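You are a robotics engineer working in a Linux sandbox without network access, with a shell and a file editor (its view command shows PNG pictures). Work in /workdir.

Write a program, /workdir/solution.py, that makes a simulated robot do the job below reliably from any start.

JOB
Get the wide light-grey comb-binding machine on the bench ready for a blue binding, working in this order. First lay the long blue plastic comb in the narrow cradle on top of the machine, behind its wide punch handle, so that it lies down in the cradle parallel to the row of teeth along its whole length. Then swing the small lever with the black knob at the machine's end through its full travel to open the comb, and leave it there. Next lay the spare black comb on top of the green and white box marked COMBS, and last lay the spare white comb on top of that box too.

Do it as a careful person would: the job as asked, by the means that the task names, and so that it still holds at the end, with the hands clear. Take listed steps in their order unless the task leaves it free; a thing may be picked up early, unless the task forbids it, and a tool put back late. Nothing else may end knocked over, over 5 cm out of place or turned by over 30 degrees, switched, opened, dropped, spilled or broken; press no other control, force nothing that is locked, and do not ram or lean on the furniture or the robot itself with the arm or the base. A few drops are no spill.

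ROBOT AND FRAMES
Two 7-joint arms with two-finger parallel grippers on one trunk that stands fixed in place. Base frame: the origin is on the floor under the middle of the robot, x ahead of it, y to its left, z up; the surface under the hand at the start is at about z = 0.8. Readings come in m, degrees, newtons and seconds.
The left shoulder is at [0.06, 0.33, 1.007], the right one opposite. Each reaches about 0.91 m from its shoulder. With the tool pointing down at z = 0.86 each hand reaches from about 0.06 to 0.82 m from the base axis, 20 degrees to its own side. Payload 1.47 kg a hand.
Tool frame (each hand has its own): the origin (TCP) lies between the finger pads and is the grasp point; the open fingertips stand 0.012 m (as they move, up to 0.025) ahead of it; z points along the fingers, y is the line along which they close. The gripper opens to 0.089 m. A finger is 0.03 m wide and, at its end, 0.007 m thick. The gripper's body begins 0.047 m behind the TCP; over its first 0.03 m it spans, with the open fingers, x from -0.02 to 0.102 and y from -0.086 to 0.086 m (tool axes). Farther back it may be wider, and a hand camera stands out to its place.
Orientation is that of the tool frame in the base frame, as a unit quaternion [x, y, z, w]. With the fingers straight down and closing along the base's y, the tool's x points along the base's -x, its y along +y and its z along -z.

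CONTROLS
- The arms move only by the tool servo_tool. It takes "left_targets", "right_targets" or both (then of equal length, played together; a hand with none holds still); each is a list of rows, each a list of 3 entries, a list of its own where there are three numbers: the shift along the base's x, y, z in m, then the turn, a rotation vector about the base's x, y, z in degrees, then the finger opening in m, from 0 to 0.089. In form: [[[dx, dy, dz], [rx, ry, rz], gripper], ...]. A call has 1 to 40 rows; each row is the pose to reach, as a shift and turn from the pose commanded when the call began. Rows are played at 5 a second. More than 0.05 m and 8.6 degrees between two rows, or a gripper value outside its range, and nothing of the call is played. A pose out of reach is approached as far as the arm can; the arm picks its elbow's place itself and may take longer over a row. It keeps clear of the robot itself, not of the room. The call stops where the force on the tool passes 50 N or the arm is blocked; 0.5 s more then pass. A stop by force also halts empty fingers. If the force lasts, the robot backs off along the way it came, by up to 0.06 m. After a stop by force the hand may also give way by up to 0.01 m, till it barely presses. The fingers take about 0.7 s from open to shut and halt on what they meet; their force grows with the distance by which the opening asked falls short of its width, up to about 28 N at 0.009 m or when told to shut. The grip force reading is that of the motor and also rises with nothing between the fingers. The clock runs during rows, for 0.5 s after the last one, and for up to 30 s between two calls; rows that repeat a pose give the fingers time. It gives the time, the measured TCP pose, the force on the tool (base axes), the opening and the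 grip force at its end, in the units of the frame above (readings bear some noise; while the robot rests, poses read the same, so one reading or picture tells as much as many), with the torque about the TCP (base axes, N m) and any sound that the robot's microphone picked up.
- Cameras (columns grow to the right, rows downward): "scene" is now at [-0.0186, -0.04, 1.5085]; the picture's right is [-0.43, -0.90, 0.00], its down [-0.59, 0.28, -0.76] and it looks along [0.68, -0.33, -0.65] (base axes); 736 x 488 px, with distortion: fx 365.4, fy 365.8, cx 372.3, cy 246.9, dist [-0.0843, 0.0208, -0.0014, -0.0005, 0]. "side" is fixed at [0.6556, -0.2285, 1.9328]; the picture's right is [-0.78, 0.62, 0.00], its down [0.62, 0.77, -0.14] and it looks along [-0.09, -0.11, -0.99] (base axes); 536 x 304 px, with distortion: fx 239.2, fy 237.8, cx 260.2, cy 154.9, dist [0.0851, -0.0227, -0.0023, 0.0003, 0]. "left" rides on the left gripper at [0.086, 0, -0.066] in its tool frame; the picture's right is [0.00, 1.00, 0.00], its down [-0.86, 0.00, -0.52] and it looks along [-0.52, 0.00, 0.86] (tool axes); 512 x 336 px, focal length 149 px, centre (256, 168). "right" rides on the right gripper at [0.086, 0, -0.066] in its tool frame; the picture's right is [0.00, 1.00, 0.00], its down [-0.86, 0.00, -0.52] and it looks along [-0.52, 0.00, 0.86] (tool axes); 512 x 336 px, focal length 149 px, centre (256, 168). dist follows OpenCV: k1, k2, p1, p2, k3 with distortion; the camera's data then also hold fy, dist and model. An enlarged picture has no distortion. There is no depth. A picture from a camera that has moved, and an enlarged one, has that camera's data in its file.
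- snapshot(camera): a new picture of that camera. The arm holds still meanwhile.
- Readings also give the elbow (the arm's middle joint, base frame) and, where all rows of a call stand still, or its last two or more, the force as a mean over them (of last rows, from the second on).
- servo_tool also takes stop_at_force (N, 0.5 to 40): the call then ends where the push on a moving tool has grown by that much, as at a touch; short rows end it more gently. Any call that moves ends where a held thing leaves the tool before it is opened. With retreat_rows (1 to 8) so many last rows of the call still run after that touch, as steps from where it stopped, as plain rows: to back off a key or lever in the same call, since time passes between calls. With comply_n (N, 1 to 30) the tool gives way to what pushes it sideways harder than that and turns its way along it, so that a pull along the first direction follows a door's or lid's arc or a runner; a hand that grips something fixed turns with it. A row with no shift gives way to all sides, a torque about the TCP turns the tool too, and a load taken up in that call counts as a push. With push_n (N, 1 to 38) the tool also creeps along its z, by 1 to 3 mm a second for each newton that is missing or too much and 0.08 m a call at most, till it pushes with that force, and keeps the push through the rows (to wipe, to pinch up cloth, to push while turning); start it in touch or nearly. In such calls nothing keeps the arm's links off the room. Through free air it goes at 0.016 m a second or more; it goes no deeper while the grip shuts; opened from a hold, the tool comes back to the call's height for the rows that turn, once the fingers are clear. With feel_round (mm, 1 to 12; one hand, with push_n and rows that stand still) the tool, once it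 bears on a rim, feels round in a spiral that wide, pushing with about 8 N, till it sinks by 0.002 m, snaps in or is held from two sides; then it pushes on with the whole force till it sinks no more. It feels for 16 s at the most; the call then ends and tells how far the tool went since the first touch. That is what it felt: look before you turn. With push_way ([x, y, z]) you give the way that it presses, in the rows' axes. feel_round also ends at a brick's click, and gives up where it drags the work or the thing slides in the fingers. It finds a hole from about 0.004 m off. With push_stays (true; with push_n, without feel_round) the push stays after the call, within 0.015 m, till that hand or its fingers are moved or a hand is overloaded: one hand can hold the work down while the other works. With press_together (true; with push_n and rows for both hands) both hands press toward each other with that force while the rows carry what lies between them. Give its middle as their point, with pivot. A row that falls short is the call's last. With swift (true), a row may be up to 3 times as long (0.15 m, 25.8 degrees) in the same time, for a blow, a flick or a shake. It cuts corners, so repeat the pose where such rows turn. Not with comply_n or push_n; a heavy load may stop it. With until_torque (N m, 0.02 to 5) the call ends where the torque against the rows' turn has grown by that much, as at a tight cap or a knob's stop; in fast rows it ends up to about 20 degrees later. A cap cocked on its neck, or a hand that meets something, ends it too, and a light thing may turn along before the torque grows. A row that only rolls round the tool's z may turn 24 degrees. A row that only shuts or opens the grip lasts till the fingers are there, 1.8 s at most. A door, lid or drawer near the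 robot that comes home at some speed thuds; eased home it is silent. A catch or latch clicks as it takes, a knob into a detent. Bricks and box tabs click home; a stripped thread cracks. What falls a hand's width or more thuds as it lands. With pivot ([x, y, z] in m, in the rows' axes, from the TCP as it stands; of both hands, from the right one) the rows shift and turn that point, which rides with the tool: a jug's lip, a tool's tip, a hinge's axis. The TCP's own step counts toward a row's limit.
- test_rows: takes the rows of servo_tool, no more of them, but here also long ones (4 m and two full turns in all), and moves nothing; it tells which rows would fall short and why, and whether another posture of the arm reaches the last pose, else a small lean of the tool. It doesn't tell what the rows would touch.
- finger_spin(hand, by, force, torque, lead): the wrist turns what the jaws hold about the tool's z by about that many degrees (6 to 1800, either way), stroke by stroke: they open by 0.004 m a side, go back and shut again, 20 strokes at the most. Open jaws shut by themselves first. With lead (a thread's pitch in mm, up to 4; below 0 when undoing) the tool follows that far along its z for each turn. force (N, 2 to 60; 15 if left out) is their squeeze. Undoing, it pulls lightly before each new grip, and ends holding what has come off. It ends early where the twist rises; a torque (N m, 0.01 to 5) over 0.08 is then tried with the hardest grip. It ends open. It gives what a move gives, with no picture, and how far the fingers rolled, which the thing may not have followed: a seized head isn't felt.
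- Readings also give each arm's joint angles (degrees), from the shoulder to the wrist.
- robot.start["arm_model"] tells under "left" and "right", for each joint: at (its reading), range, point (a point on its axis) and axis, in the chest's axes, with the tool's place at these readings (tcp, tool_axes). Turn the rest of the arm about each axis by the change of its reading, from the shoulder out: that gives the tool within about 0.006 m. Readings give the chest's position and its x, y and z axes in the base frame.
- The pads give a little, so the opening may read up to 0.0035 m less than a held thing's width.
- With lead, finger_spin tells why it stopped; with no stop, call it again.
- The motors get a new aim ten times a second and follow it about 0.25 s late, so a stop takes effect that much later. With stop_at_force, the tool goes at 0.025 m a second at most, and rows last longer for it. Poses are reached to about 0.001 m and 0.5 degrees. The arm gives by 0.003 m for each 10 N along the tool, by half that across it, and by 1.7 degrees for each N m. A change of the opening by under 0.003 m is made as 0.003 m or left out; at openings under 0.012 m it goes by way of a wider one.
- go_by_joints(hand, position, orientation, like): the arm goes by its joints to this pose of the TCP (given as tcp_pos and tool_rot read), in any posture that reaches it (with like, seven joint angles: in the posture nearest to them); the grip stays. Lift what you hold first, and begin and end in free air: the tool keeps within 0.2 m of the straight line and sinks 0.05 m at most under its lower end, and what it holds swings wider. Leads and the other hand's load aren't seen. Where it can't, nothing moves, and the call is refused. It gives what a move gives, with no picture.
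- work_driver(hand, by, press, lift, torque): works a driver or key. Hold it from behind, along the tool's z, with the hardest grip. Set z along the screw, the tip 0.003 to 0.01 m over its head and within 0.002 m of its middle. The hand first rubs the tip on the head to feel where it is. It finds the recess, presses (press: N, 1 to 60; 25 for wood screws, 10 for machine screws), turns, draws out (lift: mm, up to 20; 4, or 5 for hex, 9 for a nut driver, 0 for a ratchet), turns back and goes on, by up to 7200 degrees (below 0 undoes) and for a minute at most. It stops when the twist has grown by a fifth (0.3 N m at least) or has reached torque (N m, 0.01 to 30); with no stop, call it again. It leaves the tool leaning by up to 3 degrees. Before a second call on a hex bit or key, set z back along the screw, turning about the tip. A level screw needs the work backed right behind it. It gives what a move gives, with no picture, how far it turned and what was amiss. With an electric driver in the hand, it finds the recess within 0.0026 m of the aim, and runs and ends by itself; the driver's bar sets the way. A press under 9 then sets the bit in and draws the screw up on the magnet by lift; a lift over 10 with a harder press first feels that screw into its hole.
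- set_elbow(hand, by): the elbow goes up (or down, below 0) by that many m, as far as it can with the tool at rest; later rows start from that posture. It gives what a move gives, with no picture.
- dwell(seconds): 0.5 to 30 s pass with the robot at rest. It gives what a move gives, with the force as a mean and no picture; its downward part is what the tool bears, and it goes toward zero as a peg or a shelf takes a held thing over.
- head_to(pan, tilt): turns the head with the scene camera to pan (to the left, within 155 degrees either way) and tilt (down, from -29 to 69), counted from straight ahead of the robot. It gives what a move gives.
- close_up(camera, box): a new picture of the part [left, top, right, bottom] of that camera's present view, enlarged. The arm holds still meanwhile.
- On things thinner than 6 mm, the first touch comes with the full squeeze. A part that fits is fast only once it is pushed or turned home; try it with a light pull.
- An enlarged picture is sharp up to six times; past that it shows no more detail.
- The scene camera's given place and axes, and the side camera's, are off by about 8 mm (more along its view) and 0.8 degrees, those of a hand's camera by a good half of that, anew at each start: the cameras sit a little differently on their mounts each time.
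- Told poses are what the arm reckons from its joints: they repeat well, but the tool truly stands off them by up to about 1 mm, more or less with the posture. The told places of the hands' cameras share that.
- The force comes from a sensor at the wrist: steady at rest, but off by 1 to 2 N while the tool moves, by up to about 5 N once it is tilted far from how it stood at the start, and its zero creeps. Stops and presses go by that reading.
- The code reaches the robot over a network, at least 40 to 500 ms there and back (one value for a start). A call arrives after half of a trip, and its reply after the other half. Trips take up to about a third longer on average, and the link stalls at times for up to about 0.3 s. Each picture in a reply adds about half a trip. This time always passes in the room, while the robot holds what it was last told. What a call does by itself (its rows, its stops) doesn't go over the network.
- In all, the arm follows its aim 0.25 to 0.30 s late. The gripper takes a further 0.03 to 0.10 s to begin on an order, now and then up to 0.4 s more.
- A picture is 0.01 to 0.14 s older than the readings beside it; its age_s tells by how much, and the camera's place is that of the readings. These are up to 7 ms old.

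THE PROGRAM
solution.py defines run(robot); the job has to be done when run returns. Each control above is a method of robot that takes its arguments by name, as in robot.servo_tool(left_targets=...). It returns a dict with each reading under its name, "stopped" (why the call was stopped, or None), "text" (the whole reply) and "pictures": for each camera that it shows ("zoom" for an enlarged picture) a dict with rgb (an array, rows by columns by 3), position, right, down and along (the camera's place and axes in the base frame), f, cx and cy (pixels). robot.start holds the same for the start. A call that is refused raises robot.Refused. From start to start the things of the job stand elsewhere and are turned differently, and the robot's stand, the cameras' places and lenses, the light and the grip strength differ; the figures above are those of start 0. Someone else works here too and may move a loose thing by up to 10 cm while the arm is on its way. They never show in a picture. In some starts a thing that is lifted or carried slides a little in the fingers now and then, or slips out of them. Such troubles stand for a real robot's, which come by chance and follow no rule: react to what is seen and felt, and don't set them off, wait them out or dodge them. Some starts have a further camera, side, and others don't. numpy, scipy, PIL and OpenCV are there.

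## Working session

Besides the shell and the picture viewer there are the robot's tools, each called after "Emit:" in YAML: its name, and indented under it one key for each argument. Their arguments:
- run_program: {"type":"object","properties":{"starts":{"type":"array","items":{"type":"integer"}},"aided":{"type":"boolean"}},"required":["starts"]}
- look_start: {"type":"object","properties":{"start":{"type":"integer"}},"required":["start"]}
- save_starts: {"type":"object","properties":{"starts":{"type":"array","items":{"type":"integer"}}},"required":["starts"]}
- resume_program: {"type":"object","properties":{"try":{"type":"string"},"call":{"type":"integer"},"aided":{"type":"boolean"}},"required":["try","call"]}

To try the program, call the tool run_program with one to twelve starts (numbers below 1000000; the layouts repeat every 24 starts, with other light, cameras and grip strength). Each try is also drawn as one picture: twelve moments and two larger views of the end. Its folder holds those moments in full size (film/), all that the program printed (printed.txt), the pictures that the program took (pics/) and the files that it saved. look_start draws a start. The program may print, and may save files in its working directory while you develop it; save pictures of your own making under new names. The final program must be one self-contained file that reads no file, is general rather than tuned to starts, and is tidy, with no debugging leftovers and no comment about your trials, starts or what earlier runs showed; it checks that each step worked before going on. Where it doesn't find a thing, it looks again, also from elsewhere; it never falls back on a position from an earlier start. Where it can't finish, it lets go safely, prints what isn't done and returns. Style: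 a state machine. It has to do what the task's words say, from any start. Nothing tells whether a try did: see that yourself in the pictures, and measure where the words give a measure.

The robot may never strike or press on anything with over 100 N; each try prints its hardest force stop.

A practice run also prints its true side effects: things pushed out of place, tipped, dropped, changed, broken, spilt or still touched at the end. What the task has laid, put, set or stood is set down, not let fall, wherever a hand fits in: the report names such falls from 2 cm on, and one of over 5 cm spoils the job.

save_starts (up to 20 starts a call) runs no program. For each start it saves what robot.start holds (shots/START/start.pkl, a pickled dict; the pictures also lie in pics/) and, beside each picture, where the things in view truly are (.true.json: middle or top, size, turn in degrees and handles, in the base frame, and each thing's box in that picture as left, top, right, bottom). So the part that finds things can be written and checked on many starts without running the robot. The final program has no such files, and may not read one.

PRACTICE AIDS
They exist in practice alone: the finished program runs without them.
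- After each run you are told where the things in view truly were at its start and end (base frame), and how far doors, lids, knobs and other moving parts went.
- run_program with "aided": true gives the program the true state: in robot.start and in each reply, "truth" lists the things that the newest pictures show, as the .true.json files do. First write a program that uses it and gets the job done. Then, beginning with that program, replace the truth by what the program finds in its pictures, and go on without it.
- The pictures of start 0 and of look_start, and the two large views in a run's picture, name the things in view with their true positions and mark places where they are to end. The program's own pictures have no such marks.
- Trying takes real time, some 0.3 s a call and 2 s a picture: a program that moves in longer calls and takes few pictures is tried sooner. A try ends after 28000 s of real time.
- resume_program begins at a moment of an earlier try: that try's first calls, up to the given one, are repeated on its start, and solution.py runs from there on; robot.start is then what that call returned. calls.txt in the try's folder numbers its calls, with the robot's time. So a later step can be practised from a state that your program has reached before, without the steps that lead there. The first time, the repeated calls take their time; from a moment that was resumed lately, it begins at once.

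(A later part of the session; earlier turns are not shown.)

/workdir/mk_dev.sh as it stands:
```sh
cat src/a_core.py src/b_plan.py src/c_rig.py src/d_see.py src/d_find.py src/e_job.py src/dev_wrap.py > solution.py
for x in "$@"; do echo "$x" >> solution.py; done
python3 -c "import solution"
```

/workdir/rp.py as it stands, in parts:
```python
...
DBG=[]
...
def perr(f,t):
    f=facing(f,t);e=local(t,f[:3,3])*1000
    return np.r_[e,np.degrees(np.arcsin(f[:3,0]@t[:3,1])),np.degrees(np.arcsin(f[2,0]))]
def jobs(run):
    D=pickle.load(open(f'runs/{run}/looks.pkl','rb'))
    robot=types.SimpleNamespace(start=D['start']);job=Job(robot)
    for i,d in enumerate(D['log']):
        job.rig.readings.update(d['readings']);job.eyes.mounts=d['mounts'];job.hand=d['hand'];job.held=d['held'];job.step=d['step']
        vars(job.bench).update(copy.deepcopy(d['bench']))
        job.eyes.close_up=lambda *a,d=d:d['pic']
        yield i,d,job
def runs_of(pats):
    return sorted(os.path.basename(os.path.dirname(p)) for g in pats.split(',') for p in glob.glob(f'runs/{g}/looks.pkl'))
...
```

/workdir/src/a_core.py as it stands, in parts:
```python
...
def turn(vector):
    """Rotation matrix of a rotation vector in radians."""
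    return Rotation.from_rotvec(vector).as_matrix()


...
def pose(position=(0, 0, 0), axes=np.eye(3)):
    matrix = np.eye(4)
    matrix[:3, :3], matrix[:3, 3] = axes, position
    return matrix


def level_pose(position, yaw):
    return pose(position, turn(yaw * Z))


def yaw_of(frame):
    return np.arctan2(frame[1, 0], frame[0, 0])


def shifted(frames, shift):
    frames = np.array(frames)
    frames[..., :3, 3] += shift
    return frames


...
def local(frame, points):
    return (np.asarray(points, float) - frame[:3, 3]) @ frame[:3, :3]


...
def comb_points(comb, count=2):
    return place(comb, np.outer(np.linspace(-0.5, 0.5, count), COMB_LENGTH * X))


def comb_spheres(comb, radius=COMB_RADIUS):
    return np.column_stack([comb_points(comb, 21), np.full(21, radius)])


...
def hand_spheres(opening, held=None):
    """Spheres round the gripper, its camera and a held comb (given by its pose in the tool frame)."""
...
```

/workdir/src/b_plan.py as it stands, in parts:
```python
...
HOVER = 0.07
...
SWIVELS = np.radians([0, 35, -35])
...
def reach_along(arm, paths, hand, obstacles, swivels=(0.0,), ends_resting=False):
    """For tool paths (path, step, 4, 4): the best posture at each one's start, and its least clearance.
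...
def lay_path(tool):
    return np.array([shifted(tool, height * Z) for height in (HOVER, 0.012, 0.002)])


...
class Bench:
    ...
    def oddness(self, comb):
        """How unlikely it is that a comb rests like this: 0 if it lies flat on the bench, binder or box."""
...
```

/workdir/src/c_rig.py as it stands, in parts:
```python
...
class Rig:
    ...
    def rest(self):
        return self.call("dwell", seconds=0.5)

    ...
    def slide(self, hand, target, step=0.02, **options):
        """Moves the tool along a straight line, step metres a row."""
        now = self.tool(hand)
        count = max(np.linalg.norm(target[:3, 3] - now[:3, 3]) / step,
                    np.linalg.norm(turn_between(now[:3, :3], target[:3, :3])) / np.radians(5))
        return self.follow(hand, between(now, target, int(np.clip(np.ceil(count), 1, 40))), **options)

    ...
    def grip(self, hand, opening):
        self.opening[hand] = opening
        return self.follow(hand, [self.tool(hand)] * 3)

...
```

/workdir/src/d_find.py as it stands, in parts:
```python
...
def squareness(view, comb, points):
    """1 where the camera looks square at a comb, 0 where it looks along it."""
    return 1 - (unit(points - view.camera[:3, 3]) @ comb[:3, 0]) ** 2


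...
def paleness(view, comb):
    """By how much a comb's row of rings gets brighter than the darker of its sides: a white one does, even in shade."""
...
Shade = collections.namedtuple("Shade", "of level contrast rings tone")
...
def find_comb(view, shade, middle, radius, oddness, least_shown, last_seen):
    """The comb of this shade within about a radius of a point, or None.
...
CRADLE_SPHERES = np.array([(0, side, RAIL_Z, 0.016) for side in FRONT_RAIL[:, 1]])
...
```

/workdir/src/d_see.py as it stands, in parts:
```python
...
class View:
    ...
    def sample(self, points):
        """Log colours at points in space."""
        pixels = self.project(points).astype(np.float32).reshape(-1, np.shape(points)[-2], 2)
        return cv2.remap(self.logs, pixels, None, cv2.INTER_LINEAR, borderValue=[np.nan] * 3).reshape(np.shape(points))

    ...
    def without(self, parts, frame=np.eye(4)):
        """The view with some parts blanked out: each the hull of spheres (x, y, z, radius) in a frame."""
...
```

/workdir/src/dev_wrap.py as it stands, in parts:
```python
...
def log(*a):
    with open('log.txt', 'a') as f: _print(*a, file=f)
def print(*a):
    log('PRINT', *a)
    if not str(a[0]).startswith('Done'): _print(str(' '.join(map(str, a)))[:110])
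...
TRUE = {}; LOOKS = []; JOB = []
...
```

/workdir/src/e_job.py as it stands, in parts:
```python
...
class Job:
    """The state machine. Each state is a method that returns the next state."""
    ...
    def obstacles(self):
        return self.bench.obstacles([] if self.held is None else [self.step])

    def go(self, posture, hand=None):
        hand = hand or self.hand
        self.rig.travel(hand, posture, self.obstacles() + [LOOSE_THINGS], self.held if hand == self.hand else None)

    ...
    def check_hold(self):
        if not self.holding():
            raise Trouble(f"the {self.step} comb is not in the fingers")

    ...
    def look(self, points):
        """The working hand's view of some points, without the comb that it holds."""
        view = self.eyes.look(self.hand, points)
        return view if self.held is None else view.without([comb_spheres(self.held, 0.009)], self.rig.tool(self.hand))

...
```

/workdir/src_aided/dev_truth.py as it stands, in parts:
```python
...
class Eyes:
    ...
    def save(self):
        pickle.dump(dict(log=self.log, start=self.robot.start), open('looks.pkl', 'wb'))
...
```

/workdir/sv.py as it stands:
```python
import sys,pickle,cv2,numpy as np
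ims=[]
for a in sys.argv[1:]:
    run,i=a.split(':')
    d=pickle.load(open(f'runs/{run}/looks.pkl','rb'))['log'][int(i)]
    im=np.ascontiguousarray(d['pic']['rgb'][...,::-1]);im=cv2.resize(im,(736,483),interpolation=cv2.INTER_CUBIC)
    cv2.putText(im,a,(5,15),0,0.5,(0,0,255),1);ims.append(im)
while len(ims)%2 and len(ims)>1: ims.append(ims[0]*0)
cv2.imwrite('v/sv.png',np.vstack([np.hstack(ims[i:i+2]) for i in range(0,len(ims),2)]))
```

View /workdir/v/sv.png

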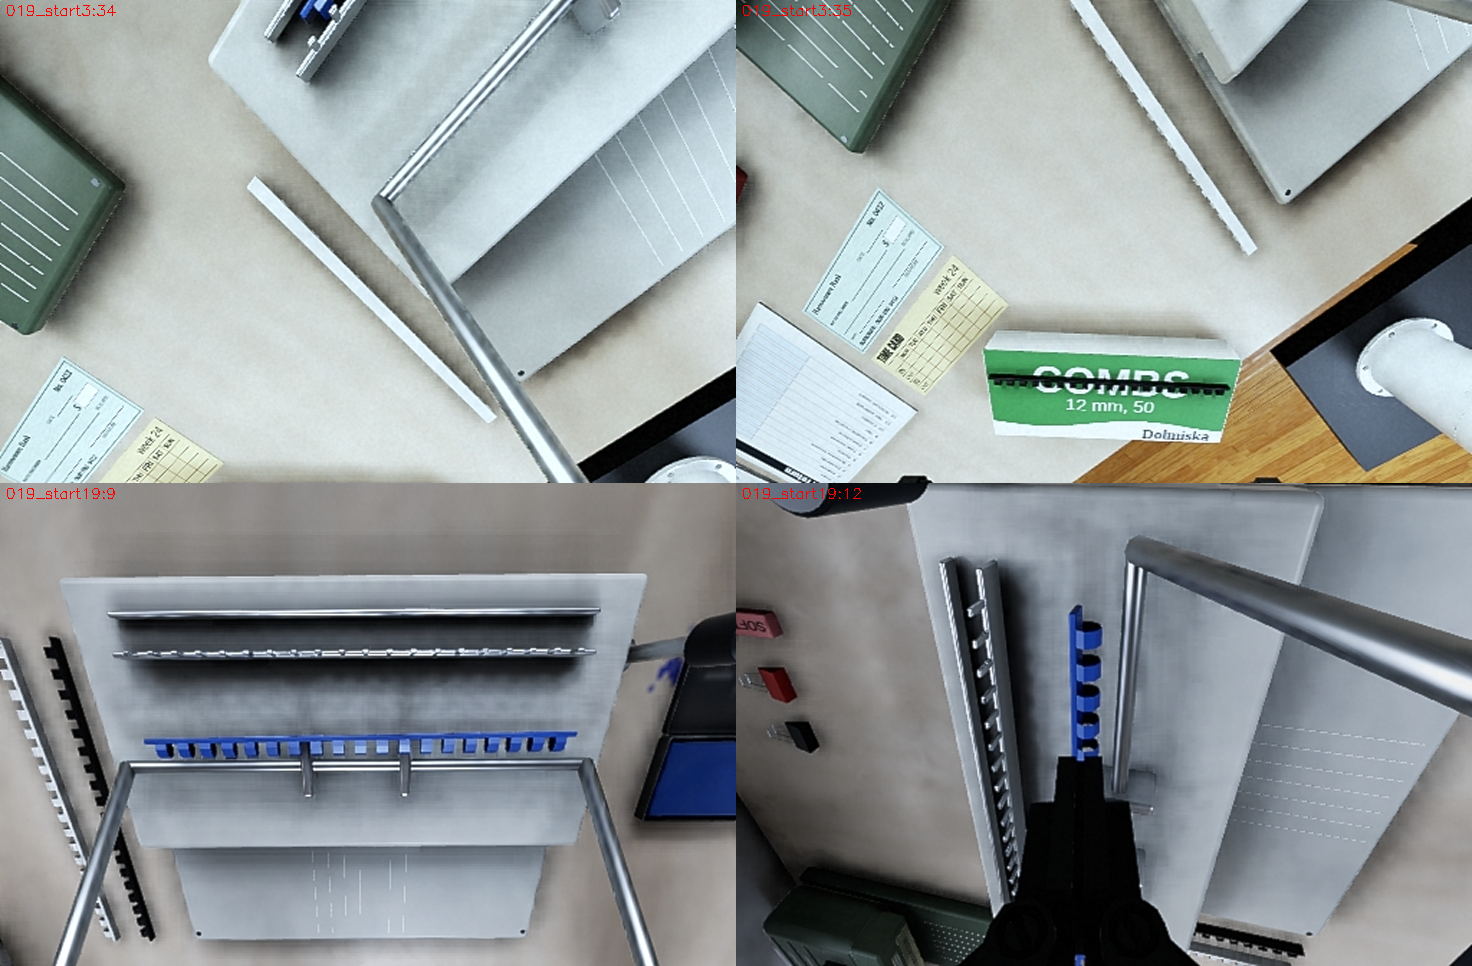

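```bash
cd /workdir; grep -l "not in the fingers" runs/*/log.txt runs/*/printed.txt 2>/dev/null | cut -d/ -f2 | sort -u | tr '\n' ' '; echo; grep -H "tilt [1-9][0-9]" runs/*/log.txt | awk -F: '{k=$1; if(!(k in s)){s[k]=1; print}}' | cut -c1-140; for r in $(grep -l "not in the fingers" runs/01[4-7]*/log.txt); do echo $r; grep -B4 -A1 "not in the fingers" $r | cut -c1-170; grep -A14 "not in the fingers" $r | grep TRUE | head -1; done
```

```text
009_start9 011_start15 012_start18 012_start5 014_start13 015_start22 018_start12 018_start20 018_start5 019_start19 019_start20 019_start21 019_start3 
runs/018_start12/log.txt:   TRUE black off [-86.   0. -94.] tilt 90
runs/018_start20/log.txt:   TRUE blue off [ 135.   20. -119.] tilt 180
runs/018_start5/log.txt:   TRUE blue off [-32. -12. -54.] tilt 90
runs/019_start19/log.txt:   TRUE blue off [-21.   3.   1.] tilt 89
runs/019_start20/log.txt:   TRUE blue off [ 149.   17. -119.] tilt 180
runs/019_start21/log.txt:   TRUE black off [ -16.   36. -114.] tilt 90
runs/019_start3/log.txt:   TRUE white off [ -11.   28. -144.] tilt 90
runs/014_start13/log.txt
  . 189.1 servo r [0.6414, -0.3007, 0.8322] F [0.9, -1.6, -0.2] w 0.026  
  track_comb #19 [0.7, 2.4, 0.0, 0.6, 0.0] track[0.33,0.53,0.0,0.24] wave[0.83]
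  . 192.4 servo r [0.6416, -0.3009, 0.8324] F [1.0, -1.4, 0.6] w 0.0121  
  . 194.1 servo r [0.6412, -0.2994, 0.9034] F [0.9, -1.5, 0.1] w 0.0  stopped in row 4 (right hand): the held thing left the tool; the commanded pose is now the measured 
PRINT take: the black comb is not in the fingers
STATE recover black 194 
runs/015_start22/log.txt
  . 271.2 servo l [0.4311, 0.1909, 0.8277] F [-0.3, -0.3, -0.3] w 0.0256  
  track_comb #22 [-0.1, 0.9, 0.0, -1.2, 0.0] track[0.2,0.31,1.43,0.18] wave[0.61]
  . 274.4 servo l [0.4311, 0.1907, 0.8276] F [-0.2, -0.3, 0.1] w 0.012  
  . 275.9 servo l [0.431, 0.1917, 0.8936] F [-0.8, -0.3, -0.4] w 0.0  stopped in row 4 (left hand): the held thing left the tool; the commanded pose is now the measured o
PRINT take: the black comb is not in the fingers
STATE recover black 276 
```

```bash
cd /workdir; cat >> src/dev_wrap.py <<'EOF'
ROLL = {}
_carry2 = Job.carry
def carry(self):
    sign = ROLL.get(self.step)
    if not sign or self.visits[self.step, self.carry] > 1: return _carry2(self)
    B, comb = self.bench.binder, self.bench.loose[self.step]
    roll = sign * np.sign(comb[:3, 1] @ B[:3, 1]) * np.radians(56); rng = np.random.default_rng(int(time.time()))
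    targets = [B @ level_pose((x, y, 0.028), yaw + rng.uniform(-0.1, 0.1)) @ pose(axes=turn(roll * X)) for x in (-0.13, -0.17) for y in ((0.225, 0.235) if self.step == 'black' else (0.26, 0.28, 0.24)) for yaw in (0, np.pi)]
    tools = [t @ np.linalg.inv(self.held) for t in targets]
    postures, gaps = reach_along(self.rig.arms[self.hand], np.array([lay_path(t) for t in tools]), hand_spheres(0.03, self.held), self.obstacles(), SWIVELS)
    k = np.argmax(np.minimum(gaps, 0.004)); log('PRINT sabotage roll', gaps[k])
    if not gaps[k] > 0: return _carry2(self)
    self.go(postures[k]); self.rig.slide(self.hand, tools[k]); self.rig.grip(self.hand, 0.026); self.rig.rest(); self.rig.slide(self.hand, shifted(tools[k], HOVER * Z)); self.rig.grip(self.hand, 0)
    TRUE[self.step] = targets[k]
    self.check_hold()
Job.carry = carry
SKIP = set()
_work, _review = Job.work, Job.review
def work(self):
    self.done |= SKIP; _work(self)
def review(self): return self.finish if SKIP else _review(self)
Job.work, Job.review = work, review
EOF
sh mk_dev.sh "ROLL = {'black': 1, 'white': 1}" "SKIP = {'blue', 'lever'}" "MOST_VISITS = 4"
python3 - <<'EOF'
from PIL import Image
import glob
ims=[Image.open(sorted(glob.glob(f'/workdir/shots/{s}/pics/*scene.png')+glob.glob(f'/workdir/shots/{s}/*scene.png'))[0]).resize((245,163)) for s in range(24)]
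M=Image.new('RGB',(245*6,163*4))
for i,im in enumerate(ims): M.paste(im,(245*(i%6),163*(i//6)))
M.save('/workdir/v/all.png')
EOF
```

```text
(no output)
```

View /workdir/v/all.png

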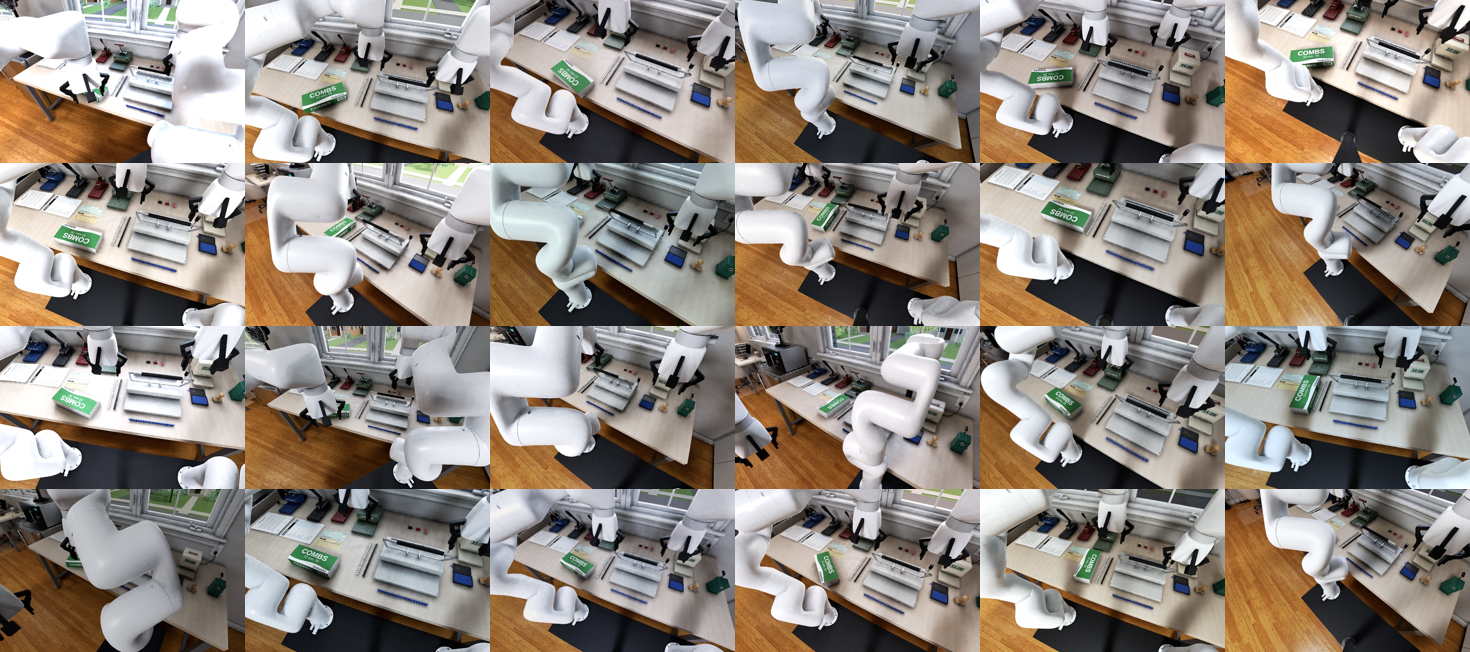

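Emit:
run_program:
  starts: [12,4]
  aided: true

```text
start 12: the program ran to its end; ended at 309 s after 142 calls; force stops 0; side effects: none; picture: runs/020_start12/film.png
truly, at the start (base frame, m): binding comb middle [0.33, -0.1, 0.806], turned 90.0 degrees; comb cradle top [0.65, -0.1, 0.875], turned -90.0 degrees; comb opening lever middle [0.64, -0.288, 0.928], turned to 0.0 degrees (shut 0.0, open 70.0); binding comb middle [0.52, 0.14, 0.806], turned 0.0 degrees; comb box middle [0.392, 0.39, 0.83], turned 75.0 degrees; binding comb middle [0.52, 0.18, 0.806], turned 0.0 degrees; comb binder lever middle [0.491, -0.1, 1.011], turned to -0.0 degrees (shut 0.0, open 55.0); comb binder middle [0.535, -0.1, 0.846], turned -90.0 degrees
truly, at the end (base frame, m): binding comb middle [0.33, -0.1, 0.806], turned 90.0 degrees; comb cradle top [0.65, -0.1, 0.875], turned -90.0 degrees; comb opening lever middle [0.64, -0.288, 0.928], turned to 0.0 degrees (shut 0.0, open 70.0); binding comb middle [0.52, 0.125, 0.806], turned -179.0 degrees; comb box middle [0.392, 0.39, 0.83], turned 75.0 degrees; binding comb middle [0.52, 0.18, 0.806], turned 0.0 degrees
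truly, parts that move: comb opening lever turns from 0 (shut) to 70 (open) degrees: 0 at the start, 0 to 0 on the way, 0 at the end; comb binder lever turns from 0 (shut) to 55 (open) degrees: -0 at the start, -0 to -0 on the way, -0 at the end; check writer lever turns from 0 (shut) to 55 (open) degrees: -0 at the start, -0 to -0 on the way, -0 at the end
carry: the black comb is not in the fingers
take: the black comb is not where it was
take: the black comb is not where it was
Not done: laying the black comb on the box
Not done: laying the white comb on the box

start 4: the program ran to its end; ended at 268 s after 139 calls; force stops 0; side effects: none; picture: runs/020_start4/film.png
truly, at the start (base frame, m): binding comb middle [0.23, 0.05, 0.806], turned 90.0 degrees; comb cradle top [0.55, 0.05, 0.875], turned -90.0 degrees; comb opening lever middle [0.54, -0.138, 0.928], turned to 0.0 degrees (shut 0.0, open 70.0); binding comb middle [0.42, 0.29, 0.806], turned 0.0 degrees; comb box middle [0.289, 0.535, 0.83], turned 117.0 degrees; binding comb middle [0.42, 0.33, 0.806], turned 0.0 degrees; comb binder lever middle [0.391, 0.05, 1.011], turned to -0.0 degrees (shut 0.0, open 55.0); comb binder middle [0.435, 0.05, 0.846], turned -90.0 degrees; ink pad middle [0.486, -0.27, 0.808], turned -90.0 degrees; time stamp print bar middle [0.736, -0.32, 0.952], slid to -0.0 (shut 0.0, open 0.002); time stamp machine middle [0.701, -0.32, 0.875], turned -90.0 degrees
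truly, at the end (base frame, m): binding comb middle [0.23, 0.05, 0.806], turned 90.0 degrees; comb cradle top [0.55, 0.05, 0.875], turned -90.0 degrees; comb opening lever middle [0.54, -0.138, 0.928], turned to 0.0 degrees (shut 0.0, open 70.0); binding comb middle [0.273, 0.526, 0.866], turned 117.0 degrees; comb box middle [0.289, 0.535, 0.83], turned 116.0 degrees; binding comb middle [0.309, 0.547, 0.866], turned 117.0 degrees
truly, parts that move: comb opening lever turns from 0 (shut) to 70 (open) degrees: 0 at the start, 0 to 0 on the way, 0 at the end; comb binder lever turns from 0 (shut) to 55 (open) degrees: -0 at the start, -0 to -0 on the way, -0 at the end; time stamp print bar slides from 0 (shut) to 2 (open) mm: -0 at the start, -0 to -0 on the way, -0 at the end; sharpener crank turns from 0 (shut) to 360 (open) degrees: 0 at the start, 0 to 0 on the way, 0 at the end; check writer lever turns from 0 (shut) to 55 (open) degrees: -0 at the start, -0 to -0 on the way, -0 at the end; seal embosser lever turns from 0 (shut) to 55 (open) degrees: -0 at the start, -0 to -0 on the way, -0 at the end
take: the fingers did not come down beside the comb
```

```bash
cd /workdir; grep -v '^  \. ' runs/020_start12/log.txt | awk '/sabotage/{f=1} f' | cut -c1-200 | head -40; grep -h sabotage runs/020_start4/log.txt; grep -B6 -A3 "did not come down" runs/020_start4/log.txt | cut -c1-200
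```

```text
PRINT sabotage roll 0.010565094682358377
PRINT carry: the black comb is not in the fingers
STATE recover black 126 
STATE locate black 133 
   TRUE black off [ -0. -20. -22.] tilt 90
  find_comb #10 ('black', [5.9, 2.1, 0.0, 0.2, 0.0]) comb[0.5,0.95,0.7,0.33]
   TRUE black off [0. 0. 0.] tilt 90
  find_box #11 None box[0.98,0.27,0.98] box[0.68,0.27,0.99] box[0.86,0.27,0.97] box[0.73,0.27,0.97]
   TRUE black off [0. 0. 0.] tilt 90
  find_comb #12 ('blue', None) comb[0.48,0.61,0.97,0.0] comb[0.28,0.7,0.6,0.0]
   TRUE black off [0. 0. 0.] tilt 90
  find_comb #13 ('white', [-0.8, -1.5, 0.0, -0.4, 0.0]) comb[0.69,0.95,1.08,0.26] comb[0.41,0.92,0.8,0.26]
STATE approach black 143 
  plan_grasp #13 None 
STATE make_room black 143 
  plan_grasp #13 ('left', 0.72, -0.04, [10.0, 0.0]) 
  plan_drag #13 ('left', 0.7, -0.0, [0.0, -40.0]) 
   TRUE black off [0. 0. 0.] tilt 90
  track_comb #14 [0.6, 2.1, 0.0, 0.2, 0.0] track[0.31,0.55,0.0,0.0] wave[0.6]
  feel -1.7
STATE locate black 191 
   TRUE black off [ 0. 20.  0.] tilt 90
  find_comb #15 ('black', [0.9, 0.9, 0.0, -0.2, 0.0]) comb[0.62,0.92,0.89,1.3]
   TRUE black off [0. 0. 0.] tilt 90
  find_box #16 None box[0.95,0.73,0.9] box[0.56,0.8,0.35]
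   TRUE black off [0. 0. 0.] tilt 90
  find_comb #17 ('blue', [1.5, -4.6, 0.0, -0.3, 0.0]) comb[0.58,0.86,0.43,0.0] comb[0.42,0.71,0.54,0.0] comb[0.33,0.64,0.34,0.0]
   TRUE black off [0. 0. 0.] tilt 90
  find_comb #18 ('white', [1.4, 2.1, 0.0, -0.3, 0.0]) comb[0.63,0.93,1.04,0.42]
STATE approach black 200 
  plan_grasp #18 ('left', 0.72, -0.04, [10.0, 0.0]) 
   TRUE black off [0. 0. 0.] tilt 90
  track_comb #19 [0.9, 1.2, 0.0, -0.4, 0.0] track[0.4,0.7,1.91,0.06] wave[0.03]
STATE take black 219 
  feel -2.1
   TRUE black off [0. 0. 0.] tilt 90
  track_comb #20 None track[0.22,0.45,6.91,1.01]
PRINT take: the black comb is not where it was
STATE recover black 237 
STATE locate black 244 
PRINT sabotage roll -0.0020929116975570428
PRINT sabotage roll -0.003915908478303413
STATE take black 81 
  . 83.9 servo l [0.3795, 0.2907, 0.8473] F [0.2, -0.1, -0.1] w 0.0255  
  . 86.0 servo l [0.3808, 0.2912, 0.8473] F [0.1, 0.0, 0.0] w 0.0255  
  . 88.1 servo l [0.38, 0.2898, 0.8474] F [0.0, -0.1, -0.3] w 0.0255  
  . 91.4 servo l [0.3813, 0.2906, 0.8366] F [-0.1, 0.1, 0.4] w 0.0255  stopped in row 6 (left hand): the force on the tool changed by as much as was asked; the commanded pose now lies on the row's lin
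  feel 9.2
PRINT take: the fingers did not come down beside the comb
STATE recover black 93 
  . 95.1 servo l [0.3804, 0.2903, 0.8366] F [0.1, -0.1, 0.1] w 0.0308  
  . 98.6 servo l [0.38, 0.2909, 0.9066] F [0.2, 0.2, -0.2] w 0.0308  
```

```bash
cd /workdir; grep -B22 -A12 "did not come down" runs/020_start4/log.txt | grep -v '^  \. ' | cut -c1-200;  grep -B22 -A12 "did not come down" runs/019_start3/log.txt | grep -v '^  \. ' | cut -c1-200; grep -v '^  \. ' runs/020_start12/log.txt | awk '/sabotage/{f=1} f' | grep track_comb; python3 sv.py 020_start12:15 020_start12:19 020_start12:20 020_start12:10
```

```text
  find_comb #3 ('black', [1.0, 3.0, 0.0, 0.1, 0.0]) comb[0.7,0.97,0.89,1.27]
  find_comb #4 ('blue', [2.2, -5.8, 0.0, 0.1, 0.0]) comb[0.67,0.97,0.77,0.0]
STATE locate black 56 
  find_comb #5 ('black', [1.0, 2.1, 0.0, 0.1, 0.0]) comb[0.65,0.92,0.81,1.34]
  find_box #6 [1.5, -1.7, 0.0, -0.5, 0.0] box[0.99,0.77,0.92]
  find_comb #7 ('blue', None) comb[0.36,0.65,0.43,0.0] comb[0.29,0.72,0.5,0.0]
  find_comb #8 ('white', [-1.1, 3.3, 0.0, 0.2, 0.0]) comb[0.65,0.91,1.07,0.6]
STATE approach black 66 
  plan_grasp #8 ('left', 0.32, -0.04, [0.0, 0.0]) 
  track_comb #9 [0.3, 0.3, 0.0, -0.4, 0.0] track[0.44,0.66,0.0,0.3] wave[0.7]
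STATE take black 81 
  feel 9.2
PRINT take: the fingers did not come down beside the comb
STATE recover black 93 
STATE locate black 99 
   TRUE black off [96. 16.  0.] tilt 0
  find_comb #10 ('black', [2.0, 1.8, 0.0, 0.4, 0.0]) comb[0.67,0.94,0.83,1.08] comb[0.42,0.64,0.87,1.34] comb[0.34,0.54,0.78,1.29] comb[0.29,0.95,0.25,0.01]
  find_comb #11 ('black', [-0.4, 2.1, 0.0, 0.4, 0.0]) comb[0.63,0.92,0.79,1.2] comb[0.32,0.95,0.09,0.46]
  find_comb #12 ('white', [1.1, 1.8, 0.0, 1.1, 0.0]) comb[0.69,0.94,1.1,0.86] comb[0.35,0.73,0.87,0.57] comb[0.43,0.94,1.0,0.84]
  find_comb #3 ('blue', None) 
  find_comb #3 ('white', [4.2, -2.1, 0.0, -0.5, 0.0]) comb[0.67,0.97,0.99,-0.31] comb[0.67,0.97,1.01,0.29] comb[0.25,0.85,0.18,0.31]
  find_comb #3 ('black', [4.0, -3.4, 0.0, -0.7, 0.0]) comb[0.74,0.97,1.04,1.37]
  find_comb #4 ('blue', [-3.1, -3.4, 0.0, -0.7, 0.0]) comb[0.67,0.97,0.5,0.0]
STATE locate blue 64 
  find_comb #5 ('blue', [-3.3, -2.5, 0.0, -0.6, 0.0]) comb[0.68,0.95,0.59,0.0] comb[0.35,0.91,0.62,0.0]
  find_comb #6 ('black', None) comb[0.32,0.45,0.98,0.58] comb[0.29,0.45,1.04,0.53] comb[0.29,0.44,0.86,0.4]
STATE approach blue 72 
  plan_grasp #6 ('left', 0.0, 0.0, [0.0, 0.0]) 
  track_comb #7 [-3.3, -0.7, 0.0, 0.3, 0.0] track[0.49,0.67,0.24,0.42] wave[0.24]
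STATE take blue 83 
  feel 9.5
PRINT take: the fingers did not come down beside the comb
STATE recover blue 94 
STATE locate blue 99 
   TRUE blue off [10. 60.  0.] tilt 0
  find_comb #8 ('blue', [1.1, 0.4, 0.0, -0.5, 0.0]) comb[0.66,0.85,1.0,0.0] comb[0.33,0.61,0.78,0.0] comb[0.29,0.6,0.71,0.0]
  find_comb #9 ('blue', [1.1, 0.7, 0.0, -0.1, 0.0]) comb[0.72,0.92,0.96,0.0] comb[0.32,0.91,0.64,0.0] comb[0.47,0.86,0.92,0.0]
  find_comb #10 ('white', None) comb[0.48,0.76,0.97,0.41] comb[0.48,0.76,0.89,0.42]
  find_comb #11 ('black', None) comb[0.44,0.74,0.49,0.98]
  track_comb #14 [0.6, 2.1, 0.0, 0.2, 0.0] track[0.31,0.55,0.0,0.0] wave[0.6]
  track_comb #19 [0.9, 1.2, 0.0, -0.4, 0.0] track[0.4,0.7,1.91,0.06] wave[0.03]
  track_comb #20 None track[0.22,0.45,6.91,1.01]
  track_comb #25 [3.6, 0.9, 0.0, -0.6, 0.0] track[0.41,0.71,1.43,0.18] wave[0.07]
  track_comb #26 None track[0.21,0.45,6.91,0.84]
```

View /workdir/v/sv.png

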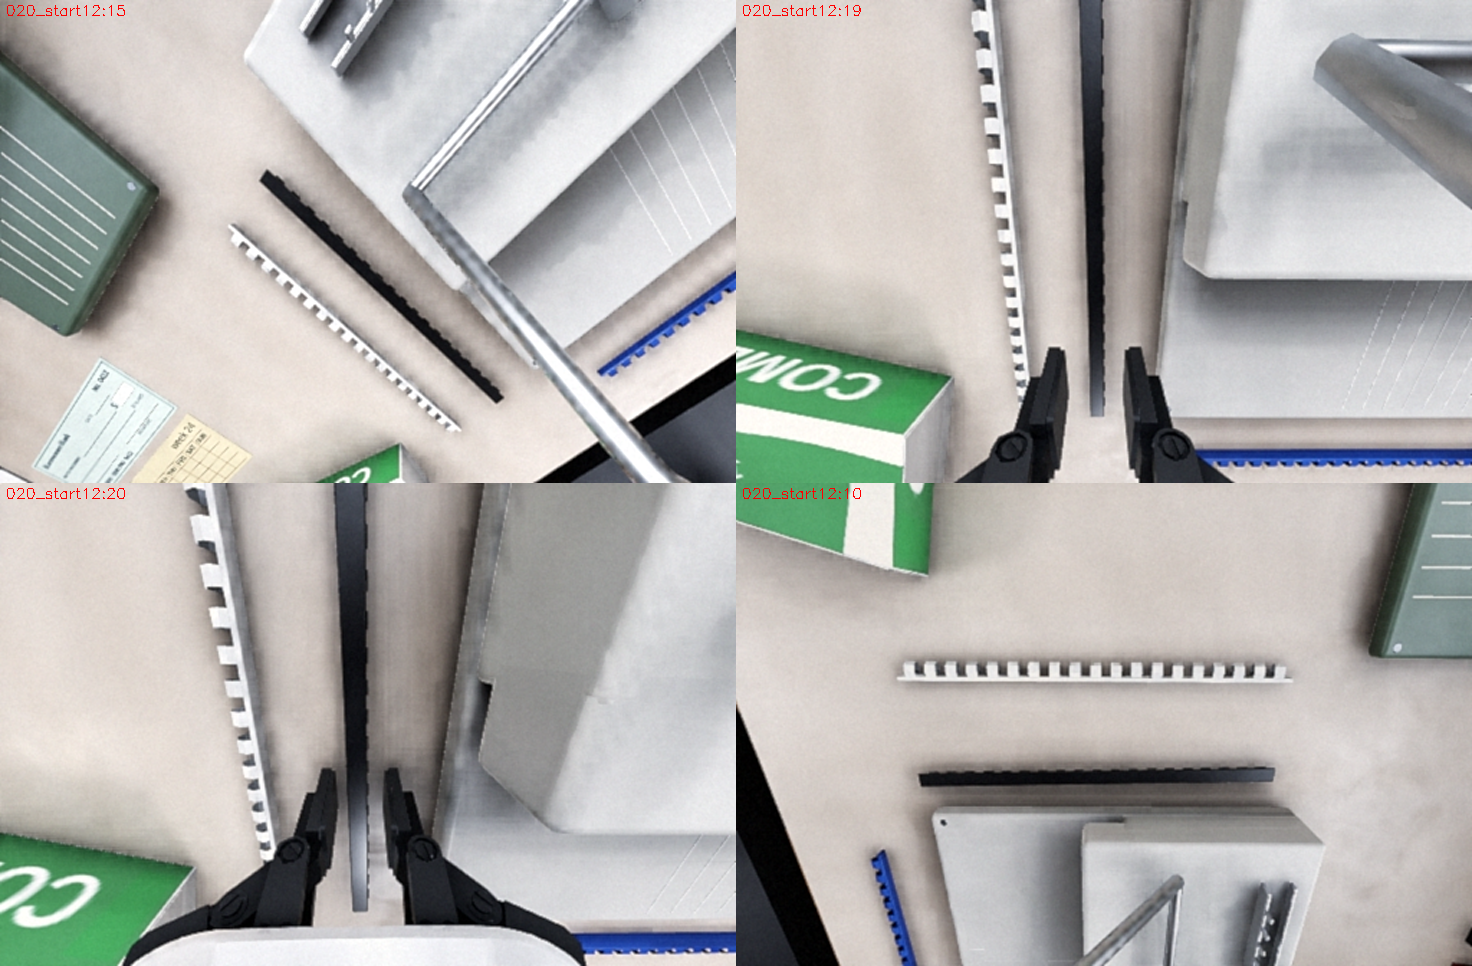

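```bash
cd /workdir; cat > t_back.py <<'EOF'
from rp import *
BACK = Shade(lambda logs: 3 * logs.min(-1), 3*np.log(120), 0.1, 0, paleness)
import rp
for run in runs_of(sys.argv[1]):
    last=None;n=0
    for i,d,job in jobs(run):
        if d['state'] not in('locate','find_things') or d['step']!='white' or i<int(sys.argv[2]): continue
        n+=1
        if n>int(sys.argv[3]): break
        view=job.look(None);T=d['true']['white'];b=job.bench
        pts=comb_points(T,21);shown=np.mean(np.isfinite(view.sample(pts[None])[0,:,0])*squareness(view,T,pts))
        others=[comb_spheres(f) for o,f in b.loose.items() if o not in('white','box')]
        v=view.without(others).without([CRADLE_SPHERES],b.binder)
        C=[];sh=BACK._replace(tone=lambda v,c:(C.append(c),paleness(v,c))[1]);DBG.clear()
        f=find_comb(v,sh,T[:3,3],0.25,b.oddness,0.6,None)
        print(run,i,round(shown,2),None if f is None else perr(f,T).round())
        for c,x in zip(C,DBG):
            if x[1]>0.25*x[2]: print('     ',local(b.binder,c[:3,3]),round(np.degrees(yaw_of(c)-yaw_of(b.binder))),np.round(x[1:],2),b.oddness(c))
EOF
python3 t_back.py 019_start3 34 15
```

```text
019_start3 34 0.92 [-2. -1.  0. -0.  0.]
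      [-0.14  0.23  0.01] 0 [0.55 0.92 0.08 0.23] 0
      [-0.3   0.2   0.01] 172 [ 0.34  0.59  0.02 -0.35] 0
      [-0.07  0.02  0.08] 90 [0.21 0.36 0.16 0.07] 0
      [-0.01  0.16  0.08] 169 [ 0.13  0.47  0.11 -0.07] 0
019_start3 35 0.92 [-99. 179.  40.  43.   0.]
      [-0.14  0.22  0.01] 1 [ 0.66  0.89  0.69 -0.15] 0
      [-0.24  0.41  0.05] 44 [0.59 0.96 0.06 0.3 ] 0.12
      [-0.3   0.38  0.07] 43 [0.31 0.93 0.17 0.05] 0
      [-0.31  0.45  0.07] 28 [0.3  0.79 0.23 0.33] 0
019_start3 36 0.93 [  -5. -295.   74.  -84.   -4.]
      [-0.14 -0.04  0.08] 93 [ 0.59  0.95  0.11 -0.3 ] 0.12
      [-0.14 -0.07  0.08] 95 [0.54 0.86 0.14 1.71] 0.12
      [-0.13 -0.17  0.09] 99 [0.28 0.49 0.16 0.56] 0.12
      [-0.06  0.31  0.01] 97 [0.28 0.62 0.07 0.77] 0.12
019_start3 37 0.0 None
      [-0.07 -0.01  0.08] 90 [ 0.21  0.33  0.29 -0.27] 0
      [ 0.07 -0.22  0.07] 163 [ 0.14  0.3   0.34 -0.02] 0.12
      [ 0.07 -0.23  0.07] 159 [ 0.1   0.27  0.44 -0.02] 0.12
019_start3 38 0.41 None
      [-0.32  0.49  0.07] 43 [0.22 0.52 0.05 0.54] 0
      [-0.14  0.22  0.01] -3 [ 0.28  0.35  1.03 -0.01] 0
      [0.02 0.22 0.01] 177 [0.28 0.35 0.98 0.29] 0
      [-0.14  0.22  0.01] 0 [0.28 0.35 1.07 0.14] 0
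019_start3 39 0.93 [ 2. -4.  0.  0.  0.]
      [0.05 0.02 0.01] 91 [0.5  0.83 0.01 0.21] 0
      [-0.14  0.22  0.01] 1 [0.57 0.94 0.1  0.56] 0
      [-0.28  0.12  0.01] 10 [0.32 0.69 0.09 0.24] 0.12
      [-0.24  0.43  0.07] 43 [0.3  0.97 0.1  0.28] 0
019_start3 40 0.84 [ 3. -3.  0. -1.  0.]
      [-0.14  0.23  0.01] 0 [ 0.55  0.84  0.29 -0.03] 0
      [0.03 0.06 0.08] 89 [0.37 0.61 0.08 0.16] 0
      [ 0.03 -0.02  0.08] 93 [ 0.22  0.37  0.03 -0.01] 0
      [ 0.03 -0.01  0.04] 90 [0.39 0.64 0.06 0.18] 0.12
019_start3 41 0.46 [ 165. -260.   75.   89.    0.]
      [ 0.03 -0.03  0.08] 90 [0.59 0.95 0.12 0.03] 0
      [ 0.02 -0.04  0.08] 93 [ 0.41  0.69  0.1  -0.04] 0
      [0.03 0.01 0.08] 87 [ 0.46  0.75  0.08 -0.04] 0
019_start3 42 0.81 [-97. 182.  40.  43.   0.]
      [-0.15  0.22  0.01] 1 [ 0.57  0.79  0.68 -0.25] 0
      [-0.24  0.41  0.05] 44 [0.54 0.95 0.03 0.29] 0.12
      [-0.14  0.2   0.01] 0 [ 0.42  0.71  0.07 -0.05] 0
      [-0.24  0.44  0.07] 44 [0.29 0.95 0.07 0.27] 0
019_start3 43 0.92 [   2. -187.   75.   89.    0.]
      [-0.14  0.04  0.08] 89 [0.41 0.66 0.17 0.58] 0
      [-0.07  0.13  0.08] 90 [0.26 0.52 0.1  0.49] 0
      [-0.03  0.34  0.01] 101 [0.2  0.5  0.15 0.56] 0
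      [-0.14  0.23  0.01] 1 [0.26 0.91 0.13 0.53] 0
019_start3 44 0.66 None
      [-0.12  0.04  0.08] 107 [0.23 0.45 0.04 0.11] 0
      [-0.07  0.    0.08] 91 [ 0.14  0.34  0.2  -0.  ] 0
      [ 0.06 -0.23  0.09] 154 [ 0.14  0.29  0.53 -0.  ] 0.12
019_start3 45 0.84 [ 10. -13.   0.  -1.   0.]
      [-0.13  0.21  0.01] -1 [0.65 0.86 0.8  0.37] 0
      [-0.32  0.41  0.07] 43 [0.22 0.52 0.18 0.29] 0
      [-0.32  0.48  0.07] 47 [0.26 0.61 0.08 0.42] 0
019_start3 46 0.95 None
      [-0.14  0.23  0.01] 0 [ 0.58  0.95  0.08 -0.24] 0
      [-0.23  0.44  0.07] 43 [0.28 0.89 0.03 0.29] 0
      [-0.35 -0.06  0.01] 85 [ 0.27  0.43  0.1  -0.1 ] 0
      [-0.2   0.14  0.05] 17 [0.26 0.79 0.22 0.51] 0.12
019_start3 47 0.74 [ 3. -5.  0. -1.  0.]
      [-0.14  0.22  0.01] 0 [0.51 0.75 0.51 0.03] 0
      [-0.2   0.09  0.09] 27 [0.16 0.35 0.13 0.13] 0.12
      [0.03 0.07 0.08] 89 [0.15 0.33 0.08 0.32] 0
      [-0.29  0.38  0.07] 44 [0.23 0.4  0.08 0.31] 0
019_start3 48 0.8 [ 170. -232.   75.   89.    0.]
      [ 0.03 -0.    0.08] 90 [0.58 0.92 0.13 0.22] 0
      [-0.08  0.03  0.08] 90 [ 0.6   0.92  0.26 -0.09] 0
      [ 0.03 -0.03  0.08] 90 [0.54 0.92 0.12 0.28] 0
      [ 0.03 -0.06  0.08] 88 [ 0.36  0.79  0.06 -0.12] 0
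```

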